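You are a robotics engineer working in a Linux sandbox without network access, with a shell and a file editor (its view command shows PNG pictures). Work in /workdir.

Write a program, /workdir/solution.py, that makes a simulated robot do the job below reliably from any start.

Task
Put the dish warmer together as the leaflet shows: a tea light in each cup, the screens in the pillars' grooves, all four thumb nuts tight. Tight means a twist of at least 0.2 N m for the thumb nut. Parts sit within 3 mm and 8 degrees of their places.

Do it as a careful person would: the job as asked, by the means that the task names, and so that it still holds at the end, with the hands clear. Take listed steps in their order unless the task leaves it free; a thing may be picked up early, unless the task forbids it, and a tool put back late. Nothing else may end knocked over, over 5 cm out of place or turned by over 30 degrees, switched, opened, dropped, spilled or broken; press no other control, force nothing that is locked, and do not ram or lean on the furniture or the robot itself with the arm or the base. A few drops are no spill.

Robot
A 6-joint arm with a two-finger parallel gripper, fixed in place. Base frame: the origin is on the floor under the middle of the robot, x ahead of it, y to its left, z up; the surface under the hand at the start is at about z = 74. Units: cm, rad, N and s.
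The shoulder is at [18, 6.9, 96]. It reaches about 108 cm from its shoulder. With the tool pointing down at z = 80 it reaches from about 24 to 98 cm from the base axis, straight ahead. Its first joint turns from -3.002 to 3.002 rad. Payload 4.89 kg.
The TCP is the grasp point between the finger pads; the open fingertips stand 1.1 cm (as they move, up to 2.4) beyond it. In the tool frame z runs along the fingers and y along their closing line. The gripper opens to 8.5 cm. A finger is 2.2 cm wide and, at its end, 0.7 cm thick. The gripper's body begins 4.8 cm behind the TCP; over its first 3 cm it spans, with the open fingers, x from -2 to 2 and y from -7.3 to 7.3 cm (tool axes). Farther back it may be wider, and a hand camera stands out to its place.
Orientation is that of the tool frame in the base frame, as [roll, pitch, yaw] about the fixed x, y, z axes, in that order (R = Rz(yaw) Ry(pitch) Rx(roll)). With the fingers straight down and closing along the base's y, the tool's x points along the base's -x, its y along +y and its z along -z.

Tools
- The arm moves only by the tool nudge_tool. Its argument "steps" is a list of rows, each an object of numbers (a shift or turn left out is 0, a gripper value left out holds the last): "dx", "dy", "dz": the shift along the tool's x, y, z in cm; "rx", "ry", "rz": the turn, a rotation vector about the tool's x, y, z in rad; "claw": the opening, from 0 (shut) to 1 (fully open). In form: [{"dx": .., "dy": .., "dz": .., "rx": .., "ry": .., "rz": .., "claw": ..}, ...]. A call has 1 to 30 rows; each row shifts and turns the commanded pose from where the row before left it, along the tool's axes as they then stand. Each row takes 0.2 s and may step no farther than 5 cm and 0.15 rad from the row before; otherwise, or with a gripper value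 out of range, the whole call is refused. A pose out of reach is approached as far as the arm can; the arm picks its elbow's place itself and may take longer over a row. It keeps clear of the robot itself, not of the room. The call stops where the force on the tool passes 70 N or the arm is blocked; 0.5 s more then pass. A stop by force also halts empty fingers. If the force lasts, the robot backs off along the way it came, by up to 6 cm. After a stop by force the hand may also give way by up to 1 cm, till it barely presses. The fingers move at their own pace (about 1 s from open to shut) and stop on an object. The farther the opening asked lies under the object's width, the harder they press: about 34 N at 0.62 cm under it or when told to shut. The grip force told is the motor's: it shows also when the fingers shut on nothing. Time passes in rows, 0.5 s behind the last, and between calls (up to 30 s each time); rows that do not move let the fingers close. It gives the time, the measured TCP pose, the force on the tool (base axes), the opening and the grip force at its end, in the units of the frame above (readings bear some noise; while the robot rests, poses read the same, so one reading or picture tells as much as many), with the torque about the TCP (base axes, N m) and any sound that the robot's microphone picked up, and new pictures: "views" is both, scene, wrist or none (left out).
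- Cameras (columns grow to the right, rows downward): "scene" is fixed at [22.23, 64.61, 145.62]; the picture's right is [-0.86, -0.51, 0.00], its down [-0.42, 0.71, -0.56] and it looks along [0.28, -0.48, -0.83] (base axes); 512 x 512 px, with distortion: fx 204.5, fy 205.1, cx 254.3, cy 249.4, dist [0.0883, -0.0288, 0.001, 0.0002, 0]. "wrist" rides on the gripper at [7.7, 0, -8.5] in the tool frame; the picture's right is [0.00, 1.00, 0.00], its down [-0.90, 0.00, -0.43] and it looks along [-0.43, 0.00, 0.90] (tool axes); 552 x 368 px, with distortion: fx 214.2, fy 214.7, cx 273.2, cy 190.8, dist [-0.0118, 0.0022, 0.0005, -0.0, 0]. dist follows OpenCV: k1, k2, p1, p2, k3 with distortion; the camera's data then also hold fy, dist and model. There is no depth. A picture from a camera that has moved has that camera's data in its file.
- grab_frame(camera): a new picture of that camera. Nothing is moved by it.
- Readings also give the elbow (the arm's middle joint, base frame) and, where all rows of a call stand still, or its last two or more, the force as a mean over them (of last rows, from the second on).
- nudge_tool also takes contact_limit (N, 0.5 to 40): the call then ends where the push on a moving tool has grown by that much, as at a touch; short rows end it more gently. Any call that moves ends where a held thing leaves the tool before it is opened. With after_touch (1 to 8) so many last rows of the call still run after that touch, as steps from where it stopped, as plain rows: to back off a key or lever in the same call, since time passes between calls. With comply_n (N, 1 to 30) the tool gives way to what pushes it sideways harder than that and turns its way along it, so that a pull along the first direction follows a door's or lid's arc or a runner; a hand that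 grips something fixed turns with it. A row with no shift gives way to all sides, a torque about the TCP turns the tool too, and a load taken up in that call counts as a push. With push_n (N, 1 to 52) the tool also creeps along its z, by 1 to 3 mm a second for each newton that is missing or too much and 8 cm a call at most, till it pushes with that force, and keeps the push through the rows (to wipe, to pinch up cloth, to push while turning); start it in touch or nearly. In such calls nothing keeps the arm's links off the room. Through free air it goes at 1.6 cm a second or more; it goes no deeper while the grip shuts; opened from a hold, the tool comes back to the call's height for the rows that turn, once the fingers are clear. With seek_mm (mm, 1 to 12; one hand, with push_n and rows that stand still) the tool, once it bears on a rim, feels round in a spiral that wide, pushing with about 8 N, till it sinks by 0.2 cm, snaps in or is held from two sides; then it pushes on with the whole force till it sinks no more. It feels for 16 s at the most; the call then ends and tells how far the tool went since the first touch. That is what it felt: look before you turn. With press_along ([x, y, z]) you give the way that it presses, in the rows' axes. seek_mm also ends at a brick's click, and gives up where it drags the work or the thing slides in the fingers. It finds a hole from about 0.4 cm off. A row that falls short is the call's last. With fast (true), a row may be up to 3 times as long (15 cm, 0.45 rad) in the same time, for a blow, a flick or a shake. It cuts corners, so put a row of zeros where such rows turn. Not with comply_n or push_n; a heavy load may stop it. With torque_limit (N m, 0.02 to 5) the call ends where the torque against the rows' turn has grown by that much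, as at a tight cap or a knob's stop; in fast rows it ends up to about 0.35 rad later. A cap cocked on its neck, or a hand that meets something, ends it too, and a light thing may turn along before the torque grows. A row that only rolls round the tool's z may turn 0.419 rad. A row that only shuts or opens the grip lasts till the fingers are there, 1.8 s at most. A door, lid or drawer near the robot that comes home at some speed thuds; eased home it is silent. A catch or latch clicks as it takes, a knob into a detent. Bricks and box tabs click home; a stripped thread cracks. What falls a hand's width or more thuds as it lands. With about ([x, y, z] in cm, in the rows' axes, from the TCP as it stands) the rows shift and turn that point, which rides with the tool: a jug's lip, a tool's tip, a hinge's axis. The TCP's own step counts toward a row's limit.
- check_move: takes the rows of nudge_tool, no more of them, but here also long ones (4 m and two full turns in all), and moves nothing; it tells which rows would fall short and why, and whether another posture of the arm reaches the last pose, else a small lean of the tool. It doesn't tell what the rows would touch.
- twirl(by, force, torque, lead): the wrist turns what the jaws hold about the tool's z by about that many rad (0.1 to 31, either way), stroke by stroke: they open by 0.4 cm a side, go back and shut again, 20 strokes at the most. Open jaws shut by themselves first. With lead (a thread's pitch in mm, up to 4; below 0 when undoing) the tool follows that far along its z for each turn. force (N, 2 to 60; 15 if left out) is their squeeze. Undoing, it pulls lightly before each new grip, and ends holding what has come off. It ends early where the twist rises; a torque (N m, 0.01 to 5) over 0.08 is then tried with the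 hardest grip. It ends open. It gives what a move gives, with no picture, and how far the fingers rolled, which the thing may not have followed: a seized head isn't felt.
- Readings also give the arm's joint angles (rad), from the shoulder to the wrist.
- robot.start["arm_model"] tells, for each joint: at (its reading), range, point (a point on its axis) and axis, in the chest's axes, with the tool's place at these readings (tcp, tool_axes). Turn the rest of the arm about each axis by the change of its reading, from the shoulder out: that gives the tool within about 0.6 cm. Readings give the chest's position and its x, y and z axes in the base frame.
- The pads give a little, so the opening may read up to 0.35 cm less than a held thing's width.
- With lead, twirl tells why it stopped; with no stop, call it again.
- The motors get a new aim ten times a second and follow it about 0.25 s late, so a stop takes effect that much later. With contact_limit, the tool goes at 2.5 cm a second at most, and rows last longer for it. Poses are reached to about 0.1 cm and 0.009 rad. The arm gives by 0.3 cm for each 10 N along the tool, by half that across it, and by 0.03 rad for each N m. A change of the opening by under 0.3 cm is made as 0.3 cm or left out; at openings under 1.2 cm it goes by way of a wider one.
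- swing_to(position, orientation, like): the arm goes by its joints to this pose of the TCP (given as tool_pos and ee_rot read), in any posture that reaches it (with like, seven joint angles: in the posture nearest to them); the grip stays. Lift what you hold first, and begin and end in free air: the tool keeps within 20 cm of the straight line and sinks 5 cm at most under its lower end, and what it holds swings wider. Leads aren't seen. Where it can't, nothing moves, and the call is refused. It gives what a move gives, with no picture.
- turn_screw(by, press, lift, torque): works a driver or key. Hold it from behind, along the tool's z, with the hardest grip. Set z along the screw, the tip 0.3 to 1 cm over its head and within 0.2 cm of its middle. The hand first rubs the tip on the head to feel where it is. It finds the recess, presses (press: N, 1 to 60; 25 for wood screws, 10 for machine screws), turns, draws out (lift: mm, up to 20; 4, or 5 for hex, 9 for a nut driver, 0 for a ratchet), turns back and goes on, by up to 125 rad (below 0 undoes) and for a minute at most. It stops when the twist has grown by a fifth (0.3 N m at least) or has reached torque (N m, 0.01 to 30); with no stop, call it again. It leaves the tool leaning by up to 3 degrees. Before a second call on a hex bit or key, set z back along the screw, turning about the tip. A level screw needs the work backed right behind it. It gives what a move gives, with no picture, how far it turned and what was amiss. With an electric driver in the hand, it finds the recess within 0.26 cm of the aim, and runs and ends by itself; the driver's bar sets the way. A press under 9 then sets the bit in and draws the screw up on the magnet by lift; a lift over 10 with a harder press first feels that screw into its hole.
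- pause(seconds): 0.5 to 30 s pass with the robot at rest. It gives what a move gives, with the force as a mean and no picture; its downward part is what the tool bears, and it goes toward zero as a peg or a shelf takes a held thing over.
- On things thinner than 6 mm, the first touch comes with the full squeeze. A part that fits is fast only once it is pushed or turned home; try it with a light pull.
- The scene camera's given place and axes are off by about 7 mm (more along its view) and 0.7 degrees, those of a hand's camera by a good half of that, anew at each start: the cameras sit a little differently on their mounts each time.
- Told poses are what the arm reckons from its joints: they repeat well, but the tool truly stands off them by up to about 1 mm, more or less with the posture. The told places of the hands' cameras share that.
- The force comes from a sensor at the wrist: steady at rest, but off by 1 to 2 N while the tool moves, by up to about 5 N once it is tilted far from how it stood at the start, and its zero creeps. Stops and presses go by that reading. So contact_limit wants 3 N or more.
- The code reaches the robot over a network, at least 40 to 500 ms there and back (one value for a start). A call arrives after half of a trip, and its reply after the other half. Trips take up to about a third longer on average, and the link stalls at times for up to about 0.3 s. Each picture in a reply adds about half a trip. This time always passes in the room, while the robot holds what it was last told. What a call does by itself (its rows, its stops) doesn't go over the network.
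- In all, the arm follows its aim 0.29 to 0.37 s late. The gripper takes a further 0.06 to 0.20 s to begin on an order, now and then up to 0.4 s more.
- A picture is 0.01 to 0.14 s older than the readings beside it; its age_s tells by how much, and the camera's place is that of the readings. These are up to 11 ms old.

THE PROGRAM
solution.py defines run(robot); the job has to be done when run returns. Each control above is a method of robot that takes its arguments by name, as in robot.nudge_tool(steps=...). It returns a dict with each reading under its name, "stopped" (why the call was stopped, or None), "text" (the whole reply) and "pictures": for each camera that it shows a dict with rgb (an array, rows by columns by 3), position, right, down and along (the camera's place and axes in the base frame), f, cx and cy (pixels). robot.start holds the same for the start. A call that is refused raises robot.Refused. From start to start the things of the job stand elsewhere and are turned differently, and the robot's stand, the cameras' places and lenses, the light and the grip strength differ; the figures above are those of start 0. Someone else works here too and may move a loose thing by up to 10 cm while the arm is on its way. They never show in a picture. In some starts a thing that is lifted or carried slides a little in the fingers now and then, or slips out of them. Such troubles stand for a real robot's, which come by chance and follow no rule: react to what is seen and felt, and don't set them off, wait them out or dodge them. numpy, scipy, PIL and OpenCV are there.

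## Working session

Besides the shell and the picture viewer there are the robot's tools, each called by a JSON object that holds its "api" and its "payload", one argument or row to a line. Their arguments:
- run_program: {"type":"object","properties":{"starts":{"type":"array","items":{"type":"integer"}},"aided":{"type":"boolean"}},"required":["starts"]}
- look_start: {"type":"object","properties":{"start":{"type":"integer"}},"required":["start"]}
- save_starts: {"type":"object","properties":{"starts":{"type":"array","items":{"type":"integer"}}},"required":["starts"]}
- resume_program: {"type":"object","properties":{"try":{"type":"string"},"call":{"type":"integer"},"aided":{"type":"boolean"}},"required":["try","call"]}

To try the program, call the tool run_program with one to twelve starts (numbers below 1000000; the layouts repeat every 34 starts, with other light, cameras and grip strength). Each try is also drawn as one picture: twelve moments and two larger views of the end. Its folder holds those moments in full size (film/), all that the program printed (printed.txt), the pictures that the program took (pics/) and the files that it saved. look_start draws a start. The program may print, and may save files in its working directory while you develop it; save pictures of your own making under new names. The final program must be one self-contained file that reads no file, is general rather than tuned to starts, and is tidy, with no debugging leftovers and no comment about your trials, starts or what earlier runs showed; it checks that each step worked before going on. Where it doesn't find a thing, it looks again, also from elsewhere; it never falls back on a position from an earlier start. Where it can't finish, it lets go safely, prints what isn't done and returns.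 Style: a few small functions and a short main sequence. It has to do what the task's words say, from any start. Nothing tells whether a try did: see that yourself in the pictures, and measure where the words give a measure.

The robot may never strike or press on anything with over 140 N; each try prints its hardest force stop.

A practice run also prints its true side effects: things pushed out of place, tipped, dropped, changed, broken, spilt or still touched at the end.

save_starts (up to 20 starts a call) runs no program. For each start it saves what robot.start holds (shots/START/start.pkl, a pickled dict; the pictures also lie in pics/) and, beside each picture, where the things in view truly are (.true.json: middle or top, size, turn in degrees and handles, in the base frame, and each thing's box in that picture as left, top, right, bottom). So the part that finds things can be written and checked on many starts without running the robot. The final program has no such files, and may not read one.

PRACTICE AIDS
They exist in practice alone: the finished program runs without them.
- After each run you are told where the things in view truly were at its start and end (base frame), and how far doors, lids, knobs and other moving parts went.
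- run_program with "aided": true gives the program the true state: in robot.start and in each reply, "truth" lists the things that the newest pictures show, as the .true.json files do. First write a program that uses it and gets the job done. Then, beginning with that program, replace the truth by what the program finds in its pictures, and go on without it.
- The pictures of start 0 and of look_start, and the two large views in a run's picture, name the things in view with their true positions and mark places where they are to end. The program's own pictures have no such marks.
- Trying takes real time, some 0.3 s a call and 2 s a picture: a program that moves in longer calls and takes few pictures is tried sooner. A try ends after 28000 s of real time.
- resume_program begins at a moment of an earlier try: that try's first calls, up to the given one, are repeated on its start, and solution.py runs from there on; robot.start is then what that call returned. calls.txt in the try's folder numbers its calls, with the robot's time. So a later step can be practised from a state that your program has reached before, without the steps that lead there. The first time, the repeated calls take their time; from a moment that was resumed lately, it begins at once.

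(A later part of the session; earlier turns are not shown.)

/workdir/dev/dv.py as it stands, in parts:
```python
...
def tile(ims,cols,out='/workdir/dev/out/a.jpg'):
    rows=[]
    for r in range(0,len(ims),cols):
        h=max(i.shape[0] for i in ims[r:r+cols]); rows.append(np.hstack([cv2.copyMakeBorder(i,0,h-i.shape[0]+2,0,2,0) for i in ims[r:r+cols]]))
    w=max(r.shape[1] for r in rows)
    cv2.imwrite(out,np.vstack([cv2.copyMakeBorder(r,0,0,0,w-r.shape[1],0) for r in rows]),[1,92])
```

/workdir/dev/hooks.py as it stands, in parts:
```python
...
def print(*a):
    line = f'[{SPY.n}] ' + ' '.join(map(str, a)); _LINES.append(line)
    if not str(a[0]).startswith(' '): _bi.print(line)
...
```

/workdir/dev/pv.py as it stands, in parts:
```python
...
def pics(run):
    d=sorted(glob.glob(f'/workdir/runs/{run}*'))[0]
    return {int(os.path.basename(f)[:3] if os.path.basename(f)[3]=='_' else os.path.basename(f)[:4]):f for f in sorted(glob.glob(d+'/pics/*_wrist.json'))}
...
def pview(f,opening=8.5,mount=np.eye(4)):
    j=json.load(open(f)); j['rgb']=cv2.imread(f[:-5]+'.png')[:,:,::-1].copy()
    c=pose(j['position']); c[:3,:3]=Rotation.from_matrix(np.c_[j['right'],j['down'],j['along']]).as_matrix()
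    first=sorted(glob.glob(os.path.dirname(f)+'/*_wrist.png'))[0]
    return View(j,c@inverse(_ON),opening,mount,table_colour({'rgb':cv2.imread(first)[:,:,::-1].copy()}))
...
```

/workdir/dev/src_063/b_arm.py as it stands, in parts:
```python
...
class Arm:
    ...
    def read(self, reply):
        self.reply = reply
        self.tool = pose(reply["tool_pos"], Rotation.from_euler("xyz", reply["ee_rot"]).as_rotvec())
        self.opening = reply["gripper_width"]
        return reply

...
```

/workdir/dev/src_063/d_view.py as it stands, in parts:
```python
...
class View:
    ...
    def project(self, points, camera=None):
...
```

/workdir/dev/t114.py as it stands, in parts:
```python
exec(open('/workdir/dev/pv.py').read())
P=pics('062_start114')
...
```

{"api": "run_program", "payload": {
  "starts": [114,117,118,119,120,121,122,123,124,125,126]
}}

```text
start 114: the program ran to its end; ended at 1476 s after 407 calls; force stops 0; side effects: none; picture: runs/063_start114/film.png
truly, at the start (base frame, cm): warmer base middle [72.7, -23.7, 78.5], turned 106.0 degrees; candle cup middle [73.3, -50.5, 74.7], turned -113.0 degrees; tea light middle [71.5, -64.9, 74.9], turned 34.0 degrees; candle cup middle [56.8, -50.1, 74.7], turned -16.0 degrees; tea light middle [52.2, -28.8, 74.9], turned -166.0 degrees; candle cup middle [37.2, -43.4, 74.7], turned -4.0 degrees; tea light middle [57.9, -62.9, 74.9], turned 146.0 degrees; grooved pillar middle [85.8, -38.1, 77.1], turned -165.0 degrees; grooved pillar middle [43.7, -55.8, 77.1], turned 41.0 degrees; grooved pillar middle [58.7, -35.6, 77.1], turned 179.0 degrees; grooved pillar middle [68.2, -44.8, 77.1], turned 175.0 degrees; wind screen middle [97.6, -14.1, 76.9], turned -45.0 degrees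; wind screen middle [94.1, -17.6, 76.9], turned -45.0 degrees; top grate middle [109.9, 0.8, 75.1], turned 112.0 degrees; thumb nut middle [49.1, -48.1, 74.7], turned -83.0 degrees; thumb nut middle [86.2, -61.4, 74.7], turned 153.0 degrees
truly, at the end (base frame, cm): warmer base middle [72.7, -23.7, 78.5], turned 106.0 degrees; tea light middle [70.8, -17.4, 76.6], turned -145.0 degrees; candle cup middle [72.6, -23.7, 75.9], turned -15.0 degrees; tea light middle [74.5, -30.2, 76.6], turned 119.0 degrees; candle cup middle [74.6, -30.3, 75.9], turned -47.0 degrees; tea light middle [72.6, -23.7, 76.6], turned 177.0 degrees; grooved pillar middle [81.0, -32.8, 78.3], turned 106.0 degrees; grooved pillar middle [74.8, -11.5, 78.3], turned -74.0 degrees; grooved pillar middle [64.3, -14.6, 78.3], turned -74.0 degrees; grooved pillar middle [70.6, -35.9, 78.3], turned 106.0 degrees; wind screen middle [67.4, -25.2, 77.5], turned -74.0 degrees; wind screen middle [77.9, -22.1, 77.5], turned -74.0 degrees; top grate middle [72.8, -23.7, 82.5], turned 106.0 degrees; thumb nut middle [64.1, -14.2, 82.6], turned 117.0 degrees; thumb nut middle [81.2, -33.2, 82.6], turned 109.0 degrees; thumb nut middle [74.7, -11.1, 82.6], turned 141.0 degrees
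Trouble: the fingers shut to 3.4 cm on the tea light.
Trouble: the thumb nut does not meet the thread.
Trouble: the thumb nut does not meet the thread.
The dish warmer is put together.

start 117: the program ran to its end; ended at 1892 s after 364 calls; force stops 0; side effects: none; picture: runs/063_start117/film.png
truly, at the start (base frame, cm): warmer base middle [67.4, -27.6, 78.5], turned -111.0 degrees; candle cup middle [44.5, -62.1, 74.7], turned 130.0 degrees; tea light middle [77.6, -64.6, 74.9], turned 79.0 degrees; candle cup middle [48.0, -44.7, 74.7], turned -78.0 degrees; tea light middle [84.1, -35.4, 74.9], turned -50.0 degrees; candle cup middle [60.8, -57.5, 74.7], turned 53.0 degrees; tea light middle [28.5, -40.8, 74.9], turned -141.0 degrees; grooved pillar middle [53.3, -52.2, 77.1], turned 149.0 degrees; grooved pillar middle [46.5, -35.5, 77.1], turned 175.0 degrees; grooved pillar middle [61.5, -66.7, 77.1], turned -155.0 degrees; grooved pillar middle [57.1, -72.2, 77.1], turned -143.0 degrees; wind screen middle [94.1, -17.6, 76.9], turned -45.0 degrees; wind screen middle [90.5, -21.2, 76.9], turned -45.0 degrees; top grate middle [111.1, -10.2, 75.1], turned 147.0 degrees; thumb nut middle [34.4, -61.4, 74.7], turned -1.0 degrees; thumb nut middle [64.5, -52.9, 74.7], turned -52.0 degrees
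truly, at the end (base frame, cm): warmer base middle [67.4, -27.6, 78.5], turned -111.0 degrees; candle cup middle [67.4, -27.6, 75.9], turned 124.0 degrees; candle cup middle [65.0, -34.0, 75.9], turned -159.0 degrees; tea light middle [67.4, -27.6, 76.6], turned -58.0 degrees; candle cup middle [69.9, -21.3, 75.9], turned -148.0 degrees; tea light middle [65.0, -34.0, 76.6], turned 168.0 degrees; grooved pillar middle [76.6, -19.3, 78.3], turned -106.0 degrees; grooved pillar middle [66.4, -15.3, 78.3], turned -108.0 degrees; grooved pillar middle [58.2, -36.0, 78.3], turned 71.0 degrees; grooved pillar middle [68.5, -39.9, 78.3], turned 68.0 degrees; wind screen middle [62.3, -25.7, 77.5], turned -112.0 degrees; wind screen middle [72.6, -29.6, 77.5], turned -112.0 degrees; top grate middle [67.5, -27.7, 82.5], turned 69.0 degrees; thumb nut middle [66.4, -14.9, 82.6], turned -177.0 degrees; thumb nut middle [58.2, -36.4, 82.6], turned -169.0 degrees; thumb nut middle [68.4, -40.3, 82.6], turned -74.0 degrees
Trouble: stopped in row 1: the held thing left the tool; the commanded pose is now the measured one.
The dish warmer is put together.

start 118: the program ran to its end; ended at 1788 s after 493 calls; force stops 0; side effects: none; picture: runs/063_start118/film.png
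truly, at the start (base frame, cm): warmer base middle [68.6, -26.2, 78.5], turned -135.0 degrees; candle cup middle [43.3, -23.4, 74.7], turned 46.0 degrees; tea light middle [52.5, -44.2, 74.9], turned -160.0 degrees; candle cup middle [41.4, -66.7, 74.7], turned 27.0 degrees; tea light middle [36.7, -37.7, 74.9], turned -177.0 degrees; candle cup middle [48.0, -34.1, 74.7], turned 60.0 degrees; tea light middle [29.4, -40.5, 74.9], turned 99.0 degrees; grooved pillar middle [76.4, -33.9, 77.1], turned 71.0 degrees; grooved pillar middle [42.5, -54.5, 77.1], turned -58.0 degrees; grooved pillar middle [57.4, -63.1, 77.1], turned -170.0 degrees; grooved pillar middle [71.0, -40.5, 77.1], turned 157.0 degrees; wind screen middle [87.0, -10.6, 76.9], turned -45.0 degrees; wind screen middle [83.4, -14.1, 76.9], turned -45.0 degrees; top grate middle [104.6, 3.0, 75.1], turned 177.0 degrees; thumb nut middle [64.4, -11.5, 74.7], turned 164.0 degrees; thumb nut middle [60.5, -18.5, 74.7], turned -94.0 degrees
truly, at the end (base frame, cm): warmer base middle [68.6, -26.2, 78.5], turned -135.0 degrees; candle cup middle [63.8, -30.9, 75.9], turned -88.0 degrees; tea light middle [68.4, -26.1, 76.6], turned -116.0 degrees; candle cup middle [68.5, -26.1, 75.9], turned 135.0 degrees; tea light middle [63.7, -30.9, 76.6], turned 37.0 degrees; grooved pillar middle [56.8, -30.2, 78.3], turned 46.0 degrees; grooved pillar middle [64.6, -38.0, 78.3], turned 46.0 degrees; wind screen middle [64.6, -22.2, 77.5], turned 45.0 degrees; wind screen middle [72.4, -30.0, 77.5], turned 45.0 degrees; top grate middle [68.6, -26.3, 82.5], turned 45.0 degrees; thumb nut middle [64.3, -38.2, 82.6], turned -108.0 degrees; thumb nut middle [56.5, -30.4, 82.6], turned -57.0 degrees; thumb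 nut middle [72.8, -14.1, 82.6], turned -122.0 degrees; leaflet middle [93.6, -40.7, 87.3], turned -130.0 degrees
Trouble: the thumb nut does not show in the fingers.
Trouble: the thumb nut does not show in the fingers.
Trouble: the thumb nut does not show in the fingers.
Trouble: the thumb nut does not screw down tight.
The dish warmer is put together.

start 119: the program ran to its end; ended at 1326 s after 352 calls; force stops 0; side effects: none; picture: runs/063_start119/film.png
truly, at the start (base frame, cm): warmer base middle [68.1, -13.4, 78.5], turned 132.0 degrees; candle cup middle [43.4, -46.2, 74.7], turned 113.0 degrees; tea light middle [62.1, -55.8, 74.9], turned 162.0 degrees; candle cup middle [31.4, -48.7, 74.7], turned 105.0 degrees; tea light middle [50.7, -15.8, 74.9], turned -71.0 degrees; candle cup middle [47.5, -61.8, 74.7], turned -70.0 degrees; tea light middle [73.0, -64.8, 74.9], turned -110.0 degrees; grooved pillar middle [54.2, -31.7, 77.1], turned -150.0 degrees; grooved pillar middle [76.4, -30.9, 77.1], turned 76.0 degrees; grooved pillar middle [30.4, -37.1, 77.1], turned -160.0 degrees; grooved pillar middle [31.5, -26.1, 77.1], turned 35.0 degrees; wind screen middle [90.5, -7.0, 76.9], turned -45.0 degrees; wind screen middle [87.0, -10.6, 76.9], turned -45.0 degrees; top grate middle [104.3, 10.1, 75.1], turned -85.0 degrees; thumb nut middle [53.2, -22.8, 74.7], turned -100.0 degrees; thumb nut middle [53.9, -46.9, 74.7], turned 16.0 degrees
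truly, at the end (base frame, cm): warmer base middle [68.1, -13.4, 78.5], turned 132.0 degrees; candle cup middle [68.1, -13.4, 75.9], turned 109.0 degrees; tea light middle [68.1, -13.3, 76.6], turned 158.0 degrees; candle cup middle [72.6, -18.4, 75.9], turned 86.0 degrees; tea light middle [72.5, -18.4, 76.6], turned -118.0 degrees; candle cup middle [63.5, -8.4, 75.9], turned 167.0 degrees; tea light middle [63.5, -8.4, 76.6], turned 125.0 degrees; grooved pillar middle [71.4, -25.4, 78.3], turned 132.0 degrees; grooved pillar middle [79.6, -18.0, 78.3], turned 132.0 degrees; grooved pillar middle [64.7, -1.5, 78.3], turned -48.0 degrees; grooved pillar middle [56.5, -8.8, 78.3], turned -48.0 degrees; wind screen middle [64.0, -17.1, 77.5], turned -48.0 degrees; wind screen middle [72.2, -9.8, 77.5], turned -48.0 degrees; top grate middle [68.1, -13.5, 82.5], turned -48.0 degrees; thumb nut middle [56.3, -8.6, 82.6], turned 111.0 degrees; thumb nut middle [71.7, -25.7, 82.6], turned -46.0 degrees
The dish warmer is put together.

start 120: the program ran to its end; ended at 1582 s after 373 calls; force stops 0; side effects: none; picture: runs/063_start120/film.png
truly, at the start (base frame, cm): warmer base middle [79.8, -27.5, 78.5], turned -160.0 degrees; candle cup middle [69.1, -45.5, 74.7], turned 154.0 degrees; tea light middle [62.9, -53.8, 74.9], turned 139.0 degrees; candle cup middle [34.4, -36.6, 74.7], turned -153.0 degrees; tea light middle [59.9, -39.9, 74.9], turned 35.0 degrees; candle cup middle [39.3, -47.3, 74.7], turned 79.0 degrees; tea light middle [46.6, -26.0, 74.9], turned -27.0 degrees; grooved pillar middle [62.4, -69.9, 77.1], turned -58.0 degrees; grooved pillar middle [56.8, -26.4, 77.1], turned 174.0 degrees; grooved pillar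 middle [49.3, -51.8, 77.1], turned -59.0 degrees; grooved pillar middle [46.8, -45.7, 77.1], turned 125.0 degrees; wind screen middle [94.0, -10.6, 76.9], turned -45.0 degrees; wind screen middle [90.5, -14.1, 76.9], turned -45.0 degrees; top grate middle [111.6, -3.9, 75.1], turned -24.0 degrees; thumb nut middle [68.2, -16.2, 74.7], turned 113.0 degrees; thumb nut middle [63.1, -13.7, 74.7], turned 28.0 degrees
truly, at the end (base frame, cm): warmer base middle [77.9, -26.3, 78.5], turned -161.0 degrees; candle cup middle [84.4, -24.2, 75.9], turned -113.0 degrees; candle cup middle [71.5, -28.6, 75.9], turned 75.0 degrees; tea light middle [77.9, -26.3, 76.6], turned 90.0 degrees; candle cup middle [77.8, -26.3, 75.9], turned 119.0 degrees; tea light middle [71.6, -28.6, 76.6], turned -114.0 degrees; grooved pillar middle [69.1, -35.1, 78.3], turned 19.0 degrees; grooved pillar middle [86.8, -17.6, 78.3], turned -161.0 degrees; grooved pillar middle [65.6, -24.7, 78.3], turned 19.0 degrees; grooved pillar middle [90.2, -27.9, 78.3], turned -161.0 degrees; wind screen middle [76.2, -21.2, 77.5], turned 19.0 degrees; wind screen middle [79.7, -31.5, 77.5], turned 19.0 degrees; top grate middle [78.0, -26.4, 82.5], turned -161.0 degrees; thumb nut middle [90.6, -27.8, 82.6], turned -3.0 degrees; thumb nut middle [87.0, -17.4, 82.6], turned 48.0 degrees; thumb nut middle [68.8, -35.3, 82.6], turned 4.0 degrees
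Trouble: the fingers shut to 0.0 cm on the cup.
The dish warmer is put together.

start 121: the program ran to its end; ended at 1376 s after 349 calls; force stops 0; side effects: none; picture: runs/063_start121/film.png
truly, at the start (base frame, cm): warmer base middle [78.9, -27.7, 78.5], turned -133.0 degrees; candle cup middle [61.7, -39.6, 74.7], turned -151.0 degrees; tea light middle [86.3, -43.2, 74.9], turned -64.0 degrees; candle cup middle [47.9, -21.7, 74.7], turned 134.0 degrees; tea light middle [53.2, -66.9, 74.9], turned 32.0 degrees; candle cup middle [71.1, -59.4, 74.7], turned 51.0 degrees; tea light middle [65.8, -45.0, 74.9], turned 40.0 degrees; grooved pillar middle [79.1, -57.2, 77.1], turned 87.0 degrees; grooved pillar middle [56.5, -21.6, 77.1], turned 152.0 degrees; grooved pillar middle [58.9, -45.9, 77.1], turned -164.0 degrees; grooved pillar middle [64.3, -61.9, 77.1], turned 83.0 degrees; wind screen middle [97.6, -14.1, 76.9], turned -45.0 degrees; wind screen middle [94.1, -17.6, 76.9], turned -45.0 degrees; top grate middle [112.1, 2.2, 75.1], turned 155.0 degrees; thumb nut middle [77.7, -45.0, 74.7], turned -32.0 degrees; thumb nut middle [71.9, -47.1, 74.7], turned 115.0 degrees
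truly, at the end (base frame, cm): warmer base middle [78.9, -27.7, 78.5], turned -133.0 degrees; candle cup middle [78.8, -27.7, 75.9], turned -74.0 degrees; candle cup middle [74.2, -32.7, 75.9], turned 15.0 degrees; tea light middle [78.8, -27.7, 76.6], turned 92.0 degrees; tea light middle [74.2, -32.8, 76.6], turned -64.0 degrees; grooved pillar middle [75.3, -39.6, 78.3], turned 45.0 degrees; grooved pillar middle [82.5, -15.9, 78.3], turned -132.0 degrees; grooved pillar middle [90.5, -23.4, 78.3], turned -128.0 degrees; grooved pillar middle [67.3, -32.1, 78.3], turned 47.0 degrees; wind screen middle [74.9, -24.0, 77.5], turned 47.0 degrees; wind screen middle [83.0, -31.5, 77.5], turned 47.0 degrees; top grate middle [78.9, -27.8, 82.5], turned 47.0 degrees; thumb nut middle [75.0, -39.9, 82.6], turned 102.0 degrees; thumb nut middle [67.0, -32.4, 82.6], turned -93.0 degrees; thumb nut middle [90.7, -23.1, 82.6], turned 41.0 degrees; thumb nut middle [82.7, -15.5, 82.6], turned 49.0 degrees
The dish warmer is put together.

start 122: the program ran to its end; ended at 1388 s after 338 calls; force stops 0; side effects: none; picture: runs/063_start122/film.png
truly, at the start (base frame, cm): warmer base middle [63.7, -28.4, 78.5], turned -135.0 degrees; candle cup middle [38.5, -19.1, 74.7], turned -77.0 degrees; tea light middle [44.1, -43.4, 74.9], turned 48.0 degrees; candle cup middle [53.4, -15.4, 74.7], turned 0.0 degrees; tea light middle [45.8, -24.0, 74.9], turned 148.0 degrees; candle cup middle [34.1, -26.4, 74.7], turned 158.0 degrees; tea light middle [36.7, -69.3, 74.9], turned -51.0 degrees; grooved pillar middle [56.1, -55.9, 77.1], turned 6.0 degrees; grooved pillar middle [73.2, -42.5, 77.1], turned -101.0 degrees; grooved pillar middle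 [58.8, -46.7, 77.1], turned 146.0 degrees; grooved pillar middle [67.1, -47.9, 77.1], turned -49.0 degrees; wind screen middle [83.4, -14.1, 76.9], turned -45.0 degrees; wind screen middle [79.9, -17.7, 76.9], turned -45.0 degrees; top grate middle [95.5, -5.0, 75.1], turned -40.0 degrees; thumb nut middle [37.6, -48.4, 74.7], turned -14.0 degrees; thumb nut middle [51.2, -44.8, 74.7], turned 67.0 degrees
truly, at the end (base frame, cm): warmer base middle [63.7, -28.4, 78.5], turned -135.0 degrees; candle cup middle [58.9, -33.2, 75.9], turned 163.0 degrees; tea light middle [63.6, -28.4, 76.6], turned 77.0 degrees; tea light middle [58.9, -33.1, 76.6], turned 71.0 degrees; candle cup middle [63.7, -28.4, 75.9], turned -127.0 degrees; grooved pillar middle [75.5, -24.4, 78.3], turned -136.0 degrees; grooved pillar middle [59.7, -40.1, 78.3], turned 45.0 degrees; grooved pillar middle [67.7, -16.6, 78.3], turned -138.0 degrees; grooved pillar middle [51.9, -32.2, 78.3], turned 48.0 degrees; wind screen middle [59.7, -24.4, 77.5], turned 45.0 degrees; wind screen middle [67.6, -32.1, 77.5], turned 45.0 degrees; top grate middle [63.8, -28.4, 82.5], turned -135.0 degrees; thumb nut middle [68.0, -16.4, 82.6], turned 57.0 degrees; thumb nut middle [51.7, -32.6, 82.6], turned 49.0 degrees; thumb nut middle [59.4, -40.4, 82.6], turned 31.0 degrees; thumb nut middle [75.8, -24.2, 82.6], turned 77.0 degrees
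Trouble: the fingers shut to 3.4 cm on the tea light.
The dish warmer is put together.

start 123: the program ran to its end; ended at 1795 s after 578 calls; force stops 0; side effects: none; picture: runs/063_start123/film.png
truly, at the start (base frame, cm): warmer base middle [84.7, 25.6, 78.5], turned 91.0 degrees; candle cup middle [68.1, 20.2, 74.7], turned 84.0 degrees; tea light middle [59.0, 15.1, 74.9], turned 62.0 degrees; candle cup middle [103.9, 5.2, 74.7], turned 44.0 degrees; tea light middle [108.6, -14.9, 74.9], turned -3.0 degrees; candle cup middle [79.4, -16.4, 74.7], turned -120.0 degrees; tea light middle [90.4, -22.8, 74.9], turned 80.0 degrees; grooved pillar middle [63.4, 30.2, 77.1], turned -33.0 degrees; grooved pillar middle [74.5, -4.5, 77.1], turned -174.0 degrees; grooved pillar middle [90.9, 0.7, 77.1], turned -104.0 degrees; grooved pillar middle [54.4, -10.5, 77.1], turned -56.0 degrees; wind screen middle [84.0, 49.0, 76.9], turned 0.0 degrees; wind screen middle [84.0, 44.0, 76.9], turned 0.0 degrees; top grate middle [74.2, 67.3, 75.1], turned -139.0 degrees; thumb nut middle [92.2, 7.9, 74.7], turned -39.0 degrees; thumb nut middle [85.9, 5.3, 74.7], turned -144.0 degrees
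truly, at the end (base frame, cm): warmer base middle [81.2, 24.5, 78.5], turned 89.0 degrees; candle cup middle [81.2, 17.7, 75.9], turned -51.0 degrees; tea light middle [81.3, 17.8, 76.6], turned -27.0 degrees; tea light middle [81.4, 31.3, 76.6], turned 98.0 degrees; candle cup middle [81.1, 24.4, 75.9], turned -32.0 degrees; tea light middle [81.2, 24.5, 76.6], turned 124.0 degrees; grooved pillar middle [86.9, 35.5, 78.3], turned -85.0 degrees; grooved pillar middle [75.6, 13.4, 78.3], turned 89.0 degrees; grooved pillar middle [86.6, 13.3, 78.3], turned 88.0 degrees; grooved pillar middle [75.9, 35.6, 78.3], turned -88.0 degrees; wind screen middle [75.8, 24.5, 77.5], turned 89.0 degrees; wind screen middle [86.8, 24.4, 77.5], turned 89.0 degrees; top grate middle [81.2, 24.4, 82.5], turned 89.0 degrees; thumb nut middle [86.6, 12.9, 82.6], turned -119.0 degrees; thumb nut middle [86.8, 35.9, 82.6], turned 30.0 degrees; thumb nut middle [75.8, 36.0, 82.6], turned 128.0 degrees
Trouble: the screen does not go into its grooves.
Trouble: the thumb nut does not meet the thread.
Trouble: the thumb nut does not meet the thread.
Trouble: the thumb nut does not meet the thread.
The dish warmer is put together.

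start 124: the program ran to its end; ended at 1360 s after 357 calls; force stops 0; side effects: none; picture: runs/063_start124/film.png
truly, at the start (base frame, cm): warmer base middle [61.6, 27.9, 78.5], turned -92.0 degrees; candle cup middle [74.1, 26.1, 74.7], turned -10.0 degrees; tea light middle [64.6, -8.5, 74.9], turned -107.0 degrees; candle cup middle [43.7, 1.7, 74.7], turned 106.0 degrees; tea light middle [57.9, -14.6, 74.9], turned 40.0 degrees; candle cup middle [55.8, -2.6, 74.7], turned 112.0 degrees; tea light middle [74.5, -11.4, 74.9], turned 92.0 degrees; grooved pillar middle [73.1, 4.3, 77.1], turned -91.0 degrees; grooved pillar middle [55.4, 6.7, 77.1], turned -8.0 degrees; grooved pillar middle [66.1, 6.7, 77.1], turned 106.0 degrees; grooved pillar middle [68.6, -20.7, 77.1], turned 178.0 degrees; wind screen middle [64.0, 49.0, 76.9], turned 0.0 degrees; wind screen middle [64.0, 44.0, 76.9], turned 0.0 degrees; top grate middle [61.9, 72.4, 75.1], turned 19.0 degrees; thumb nut middle [41.4, -6.8, 74.7], turned 125.0 degrees; thumb nut middle [41.9, 12.1, 74.7], turned 18.0 degrees
truly, at the end (base frame, cm): warmer base middle [61.6, 27.9, 78.5], turned -92.0 degrees; candle cup middle [61.8, 34.8, 75.9], turned 108.0 degrees; tea light middle [61.5, 27.8, 76.6], turned -50.0 degrees; candle cup middle [61.4, 21.1, 75.9], turned -15.0 degrees; tea light middle [61.4, 21.2, 76.6], turned -22.0 degrees; candle cup middle [61.5, 27.9, 75.9], turned -160.0 degrees; tea light middle [61.8, 34.8, 76.6], turned 167.0 degrees; grooved pillar middle [66.7, 16.6, 78.3], turned 88.0 degrees; grooved pillar middle [56.5, 39.2, 78.3], turned -92.0 degrees; grooved pillar middle [67.4, 38.8, 78.3], turned -91.0 degrees; grooved pillar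 middle [55.7, 17.0, 78.3], turned 88.0 degrees; wind screen middle [56.1, 28.1, 77.5], turned 88.0 degrees; wind screen middle [67.1, 27.7, 77.5], turned 88.0 degrees; top grate middle [61.7, 27.9, 82.5], turned -92.0 degrees; thumb nut middle [66.7, 16.2, 82.6], turned 86.0 degrees; thumb nut middle [56.5, 39.6, 82.6], turned 64.0 degrees
The dish warmer is put together.

start 125: the program ran to its end; ended at 1319 s after 345 calls; force stops 0; side effects: none; picture: runs/063_start125/film.png
truly, at the start (base frame, cm): warmer base middle [68.6, -7.1, 78.5], turned -39.0 degrees; candle cup middle [37.7, -45.2, 74.7], turned -155.0 degrees; tea light middle [66.2, -27.5, 74.9], turned -60.0 degrees; candle cup middle [44.7, -14.4, 74.7], turned 137.0 degrees; tea light middle [55.7, -21.1, 74.9], turned 137.0 degrees; candle cup middle [62.1, -32.6, 74.7], turned -50.0 degrees; tea light middle [49.7, -48.2, 74.9], turned -156.0 degrees; grooved pillar middle [76.4, -33.3, 77.1], turned -79.0 degrees; grooved pillar middle [54.8, -65.6, 77.1], turned -99.0 degrees; grooved pillar middle [57.7, -46.6, 77.1], turned -39.0 degrees; grooved pillar middle [50.1, -31.3, 77.1], turned 12.0 degrees; wind screen middle [90.5, -7.1, 76.9], turned -45.0 degrees; wind screen middle [87.0, -10.6, 76.9], turned -45.0 degrees; top grate middle [110.8, 0.5, 75.1], turned 80.0 degrees; thumb nut middle [87.8, -30.4, 74.7], turned 113.0 degrees; thumb nut middle [46.9, -35.9, 74.7], turned 109.0 degrees
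truly, at the end (base frame, cm): warmer base middle [68.6, -7.1, 78.5], turned -39.0 degrees; candle cup middle [68.6, -7.1, 75.9], turned -148.0 degrees; tea light middle [63.2, -2.8, 76.6], turned 79.0 degrees; candle cup middle [73.8, -11.3, 75.9], turned 98.0 degrees; tea light middle [73.8, -11.2, 76.6], turned 97.0 degrees; candle cup middle [63.2, -2.8, 75.9], turned 76.0 degrees; tea light middle [68.6, -7.0, 76.6], turned -164.0 degrees; grooved pillar middle [73.8, -18.3, 78.3], turned 142.0 degrees; grooved pillar middle [80.7, -9.8, 78.3], turned 141.0 degrees; grooved pillar middle [63.3, 4.1, 78.3], turned -39.0 degrees; grooved pillar middle [56.4, -4.4, 78.3], turned -39.0 degrees; wind screen middle [65.2, -11.4, 77.5], turned -39.0 degrees; wind screen middle [72.0, -2.9, 77.5], turned 141.0 degrees; top grate middle [68.6, -7.0, 82.5], turned 141.0 degrees; thumb nut middle [81.0, -10.0, 82.6], turned 164.0 degrees; thumb nut middle [56.1, -4.2, 82.6], turned -21.0 degrees
The dish warmer is put together.

start 126: the program ran to its end; ended at 1440 s after 392 calls; force stops 0; side effects: none; picture: runs/063_start126/film.png
truly, at the start (base frame, cm): warmer base middle [76.5, -40.9, 78.5], turned 79.0 degrees; candle cup middle [46.9, -35.1, 74.7], turned 131.0 degrees; tea light middle [66.4, -24.6, 74.9], turned -127.0 degrees; candle cup middle [48.9, -80.9, 74.7], turned -119.0 degrees; tea light middle [28.3, -46.0, 74.9], turned 173.0 degrees; candle cup middle [57.7, -62.1, 74.7], turned 72.0 degrees; tea light middle [74.3, -74.6, 74.9], turned -173.0 degrees; grooved pillar middle [53.2, -25.1, 77.1], turned -20.0 degrees; grooved pillar middle [71.3, -66.8, 77.1], turned 85.0 degrees; grooved pillar middle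 [51.2, -41.4, 77.1], turned 152.0 degrees; grooved pillar middle [41.9, -64.9, 77.1], turned -127.0 degrees; wind screen middle [90.5, -21.2, 76.9], turned -45.0 degrees; wind screen middle [87.0, -24.7, 76.9], turned -45.0 degrees; top grate middle [105.0, -11.6, 75.1], turned 170.0 degrees; thumb nut middle [60.7, -28.2, 74.7], turned 55.0 degrees; thumb nut middle [51.7, -74.2, 74.7], turned 172.0 degrees
truly, at the end (base frame, cm): warmer base middle [74.5, -39.9, 78.5], turned 81.0 degrees; candle cup middle [73.5, -46.6, 75.9], turned 47.0 degrees; tea light middle [74.5, -39.9, 76.6], turned -151.0 degrees; tea light middle [73.6, -46.7, 76.6], turned 121.0 degrees; candle cup middle [74.5, -39.8, 75.9], turned 66.0 degrees; tea light middle [75.8, -33.3, 76.6], turned -49.0 degrees; grooved pillar middle [70.9, -28.0, 78.3], turned -99.0 degrees; grooved pillar middle [81.8, -29.8, 78.3], turned -98.0 degrees; grooved pillar middle [67.3, -50.0, 78.3], turned 81.0 degrees; wind screen middle [69.2, -39.0, 77.5], turned -99.0 degrees; wind screen middle [80.0, -40.8, 77.5], turned -99.0 degrees; top grate middle [74.6, -39.9, 82.5], turned -99.0 degrees; thumb nut middle [71.0, -27.6, 82.6], turned -176.0 degrees; thumb nut middle [67.3, -50.3, 82.6], turned 68.0 degrees; thumb nut middle [78.1, -52.1, 82.6], turned -25.0 degrees; thumb nut middle [81.8, -29.4, 82.6], turned 77.0 degrees
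Trouble: the thumb nut does not meet the thread.
The dish warmer is put together.
```

```bash
cd /workdir; cat dev/src_063/*.py | cmp - solution.py && echo same; cmp solution.py runs/063_start126/solution.py && echo same_as_run; ls runs/063_start118/film; grep -n "twirl" runs/063_start118/calls.txt | cut -c1-260 | head -30; python -c "
import cv2; print(cv2.imread('runs/063_start118/film.png').shape)"
```

```text
same
same_as_run
00_0s.png
01_50s.png
02_94s.png
03_154s.png
04_244s.png
05_379s.png
06_524s.png
07_783s.png
08_965s.png
09_1204s.png
10_1466s.png
11_1788s.png
290:290 718.1 s twirl
291:291 782.7 s twirl
292:292 808.5 s twirl
381:381 1040.7 s twirl
425:425 1203.5 s twirl
426:426 1268.1 s twirl
427:427 1302.9 s twirl
444:444 1401.4 s twirl
445:445 1466.4 s twirl
446:446 1504.0 s twirl
488:488 1678.9 s twirl
489:489 1744.7 s twirl
490:490 1781.0 s twirl
(1000, 1280, 3)
```

View /workdir/runs/063_start118/film.png

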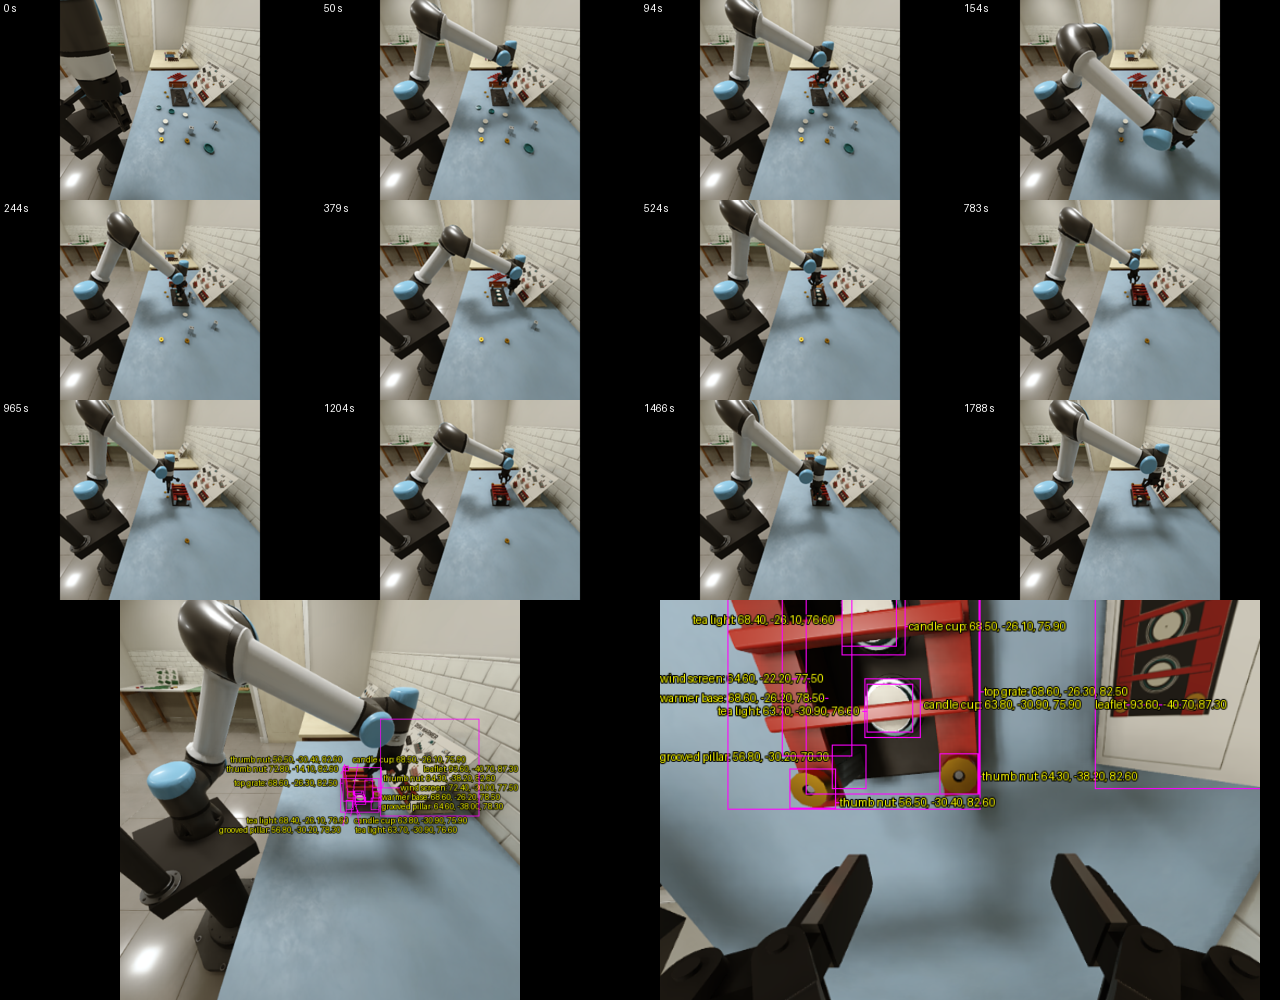

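```bash
cd /workdir && cat > dev/ends.py <<'EOF'
exec(open('/workdir/dev/pv.py').read())
B={117:(67.4,-27.6),118:(68.6,-26.2),119:(68.1,-13.4),120:(77.9,-26.3),121:(78.9,-27.7),122:(63.7,-28.4),123:(81.2,24.5),124:(61.6,27.9),125:(68.6,-7.1),126:(74.5,-39.9),114:(72.7,-23.7)}
ims=[]
for s,b in B.items():
    P=pics(f'063_start{s}'); ns=sorted(P)
    for n in ns[::-1]:
        v=pview(P[n])
        if math.dist(v.tool[:2,3],b)<5 and v.tool[2,3]>90: break
    uv=v.project(np.array([(*b,80.0)]))[0].astype(int)
    a=cv2.imread(P[n][:-5]+'.png'); a=cv2.copyMakeBorder(a,200,200,200,200,0)[uv[1]+200-150:uv[1]+200+150,uv[0]+200-165:uv[0]+200+165].copy()
    e=cv2.resize(cv2.imread(P[ns[-1]][:-5]+'.png'),(450,300),interpolation=cv2.INTER_AREA)
    cv2.putText(a,f'{s} #{n}',(4,18),0,0.6,(0,0,255),2); cv2.putText(e,f'{s} last #{ns[-1]}',(4,18),0,0.6,(0,0,255),2)
    ims+=[a,e]
tile(ims[:12],4,'/workdir/dev/out/e1.jpg'); tile(ims[12:],4,'/workdir/dev/out/e2.jpg')
EOF
python dev/ends.py; for s in 114 117 118 119 120 121 122 123 124 125 126; do echo -n "$s: "; grep twirl runs/063_start$s/calls.txt | awk '{printf "%s ",$1}'; echo; done
```

```text
114: 279 280 281 344 345 346 373 374 375 402 403 404 
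117: 295 296 297 298 299 300 317 318 319 320 321 322 323 340 341 342 359 360 361 
118: 290 291 292 381 425 426 427 444 445 446 488 489 490 
119: 281 282 283 300 301 302 319 320 321 347 348 349 
120: 285 286 287 288 289 320 321 322 339 340 341 368 369 370 
121: 286 287 288 305 306 307 324 325 326 344 345 346 
122: 276 277 278 295 296 297 314 315 316 333 334 335 
123: 437 438 439 528 529 530 548 549 550 573 574 575 
124: 286 287 288 306 307 308 325 326 327 352 353 354 
125: 283 284 285 302 303 304 321 322 323 340 341 342 
126: 326 327 328 346 347 348 368 369 370 387 388 389 
```

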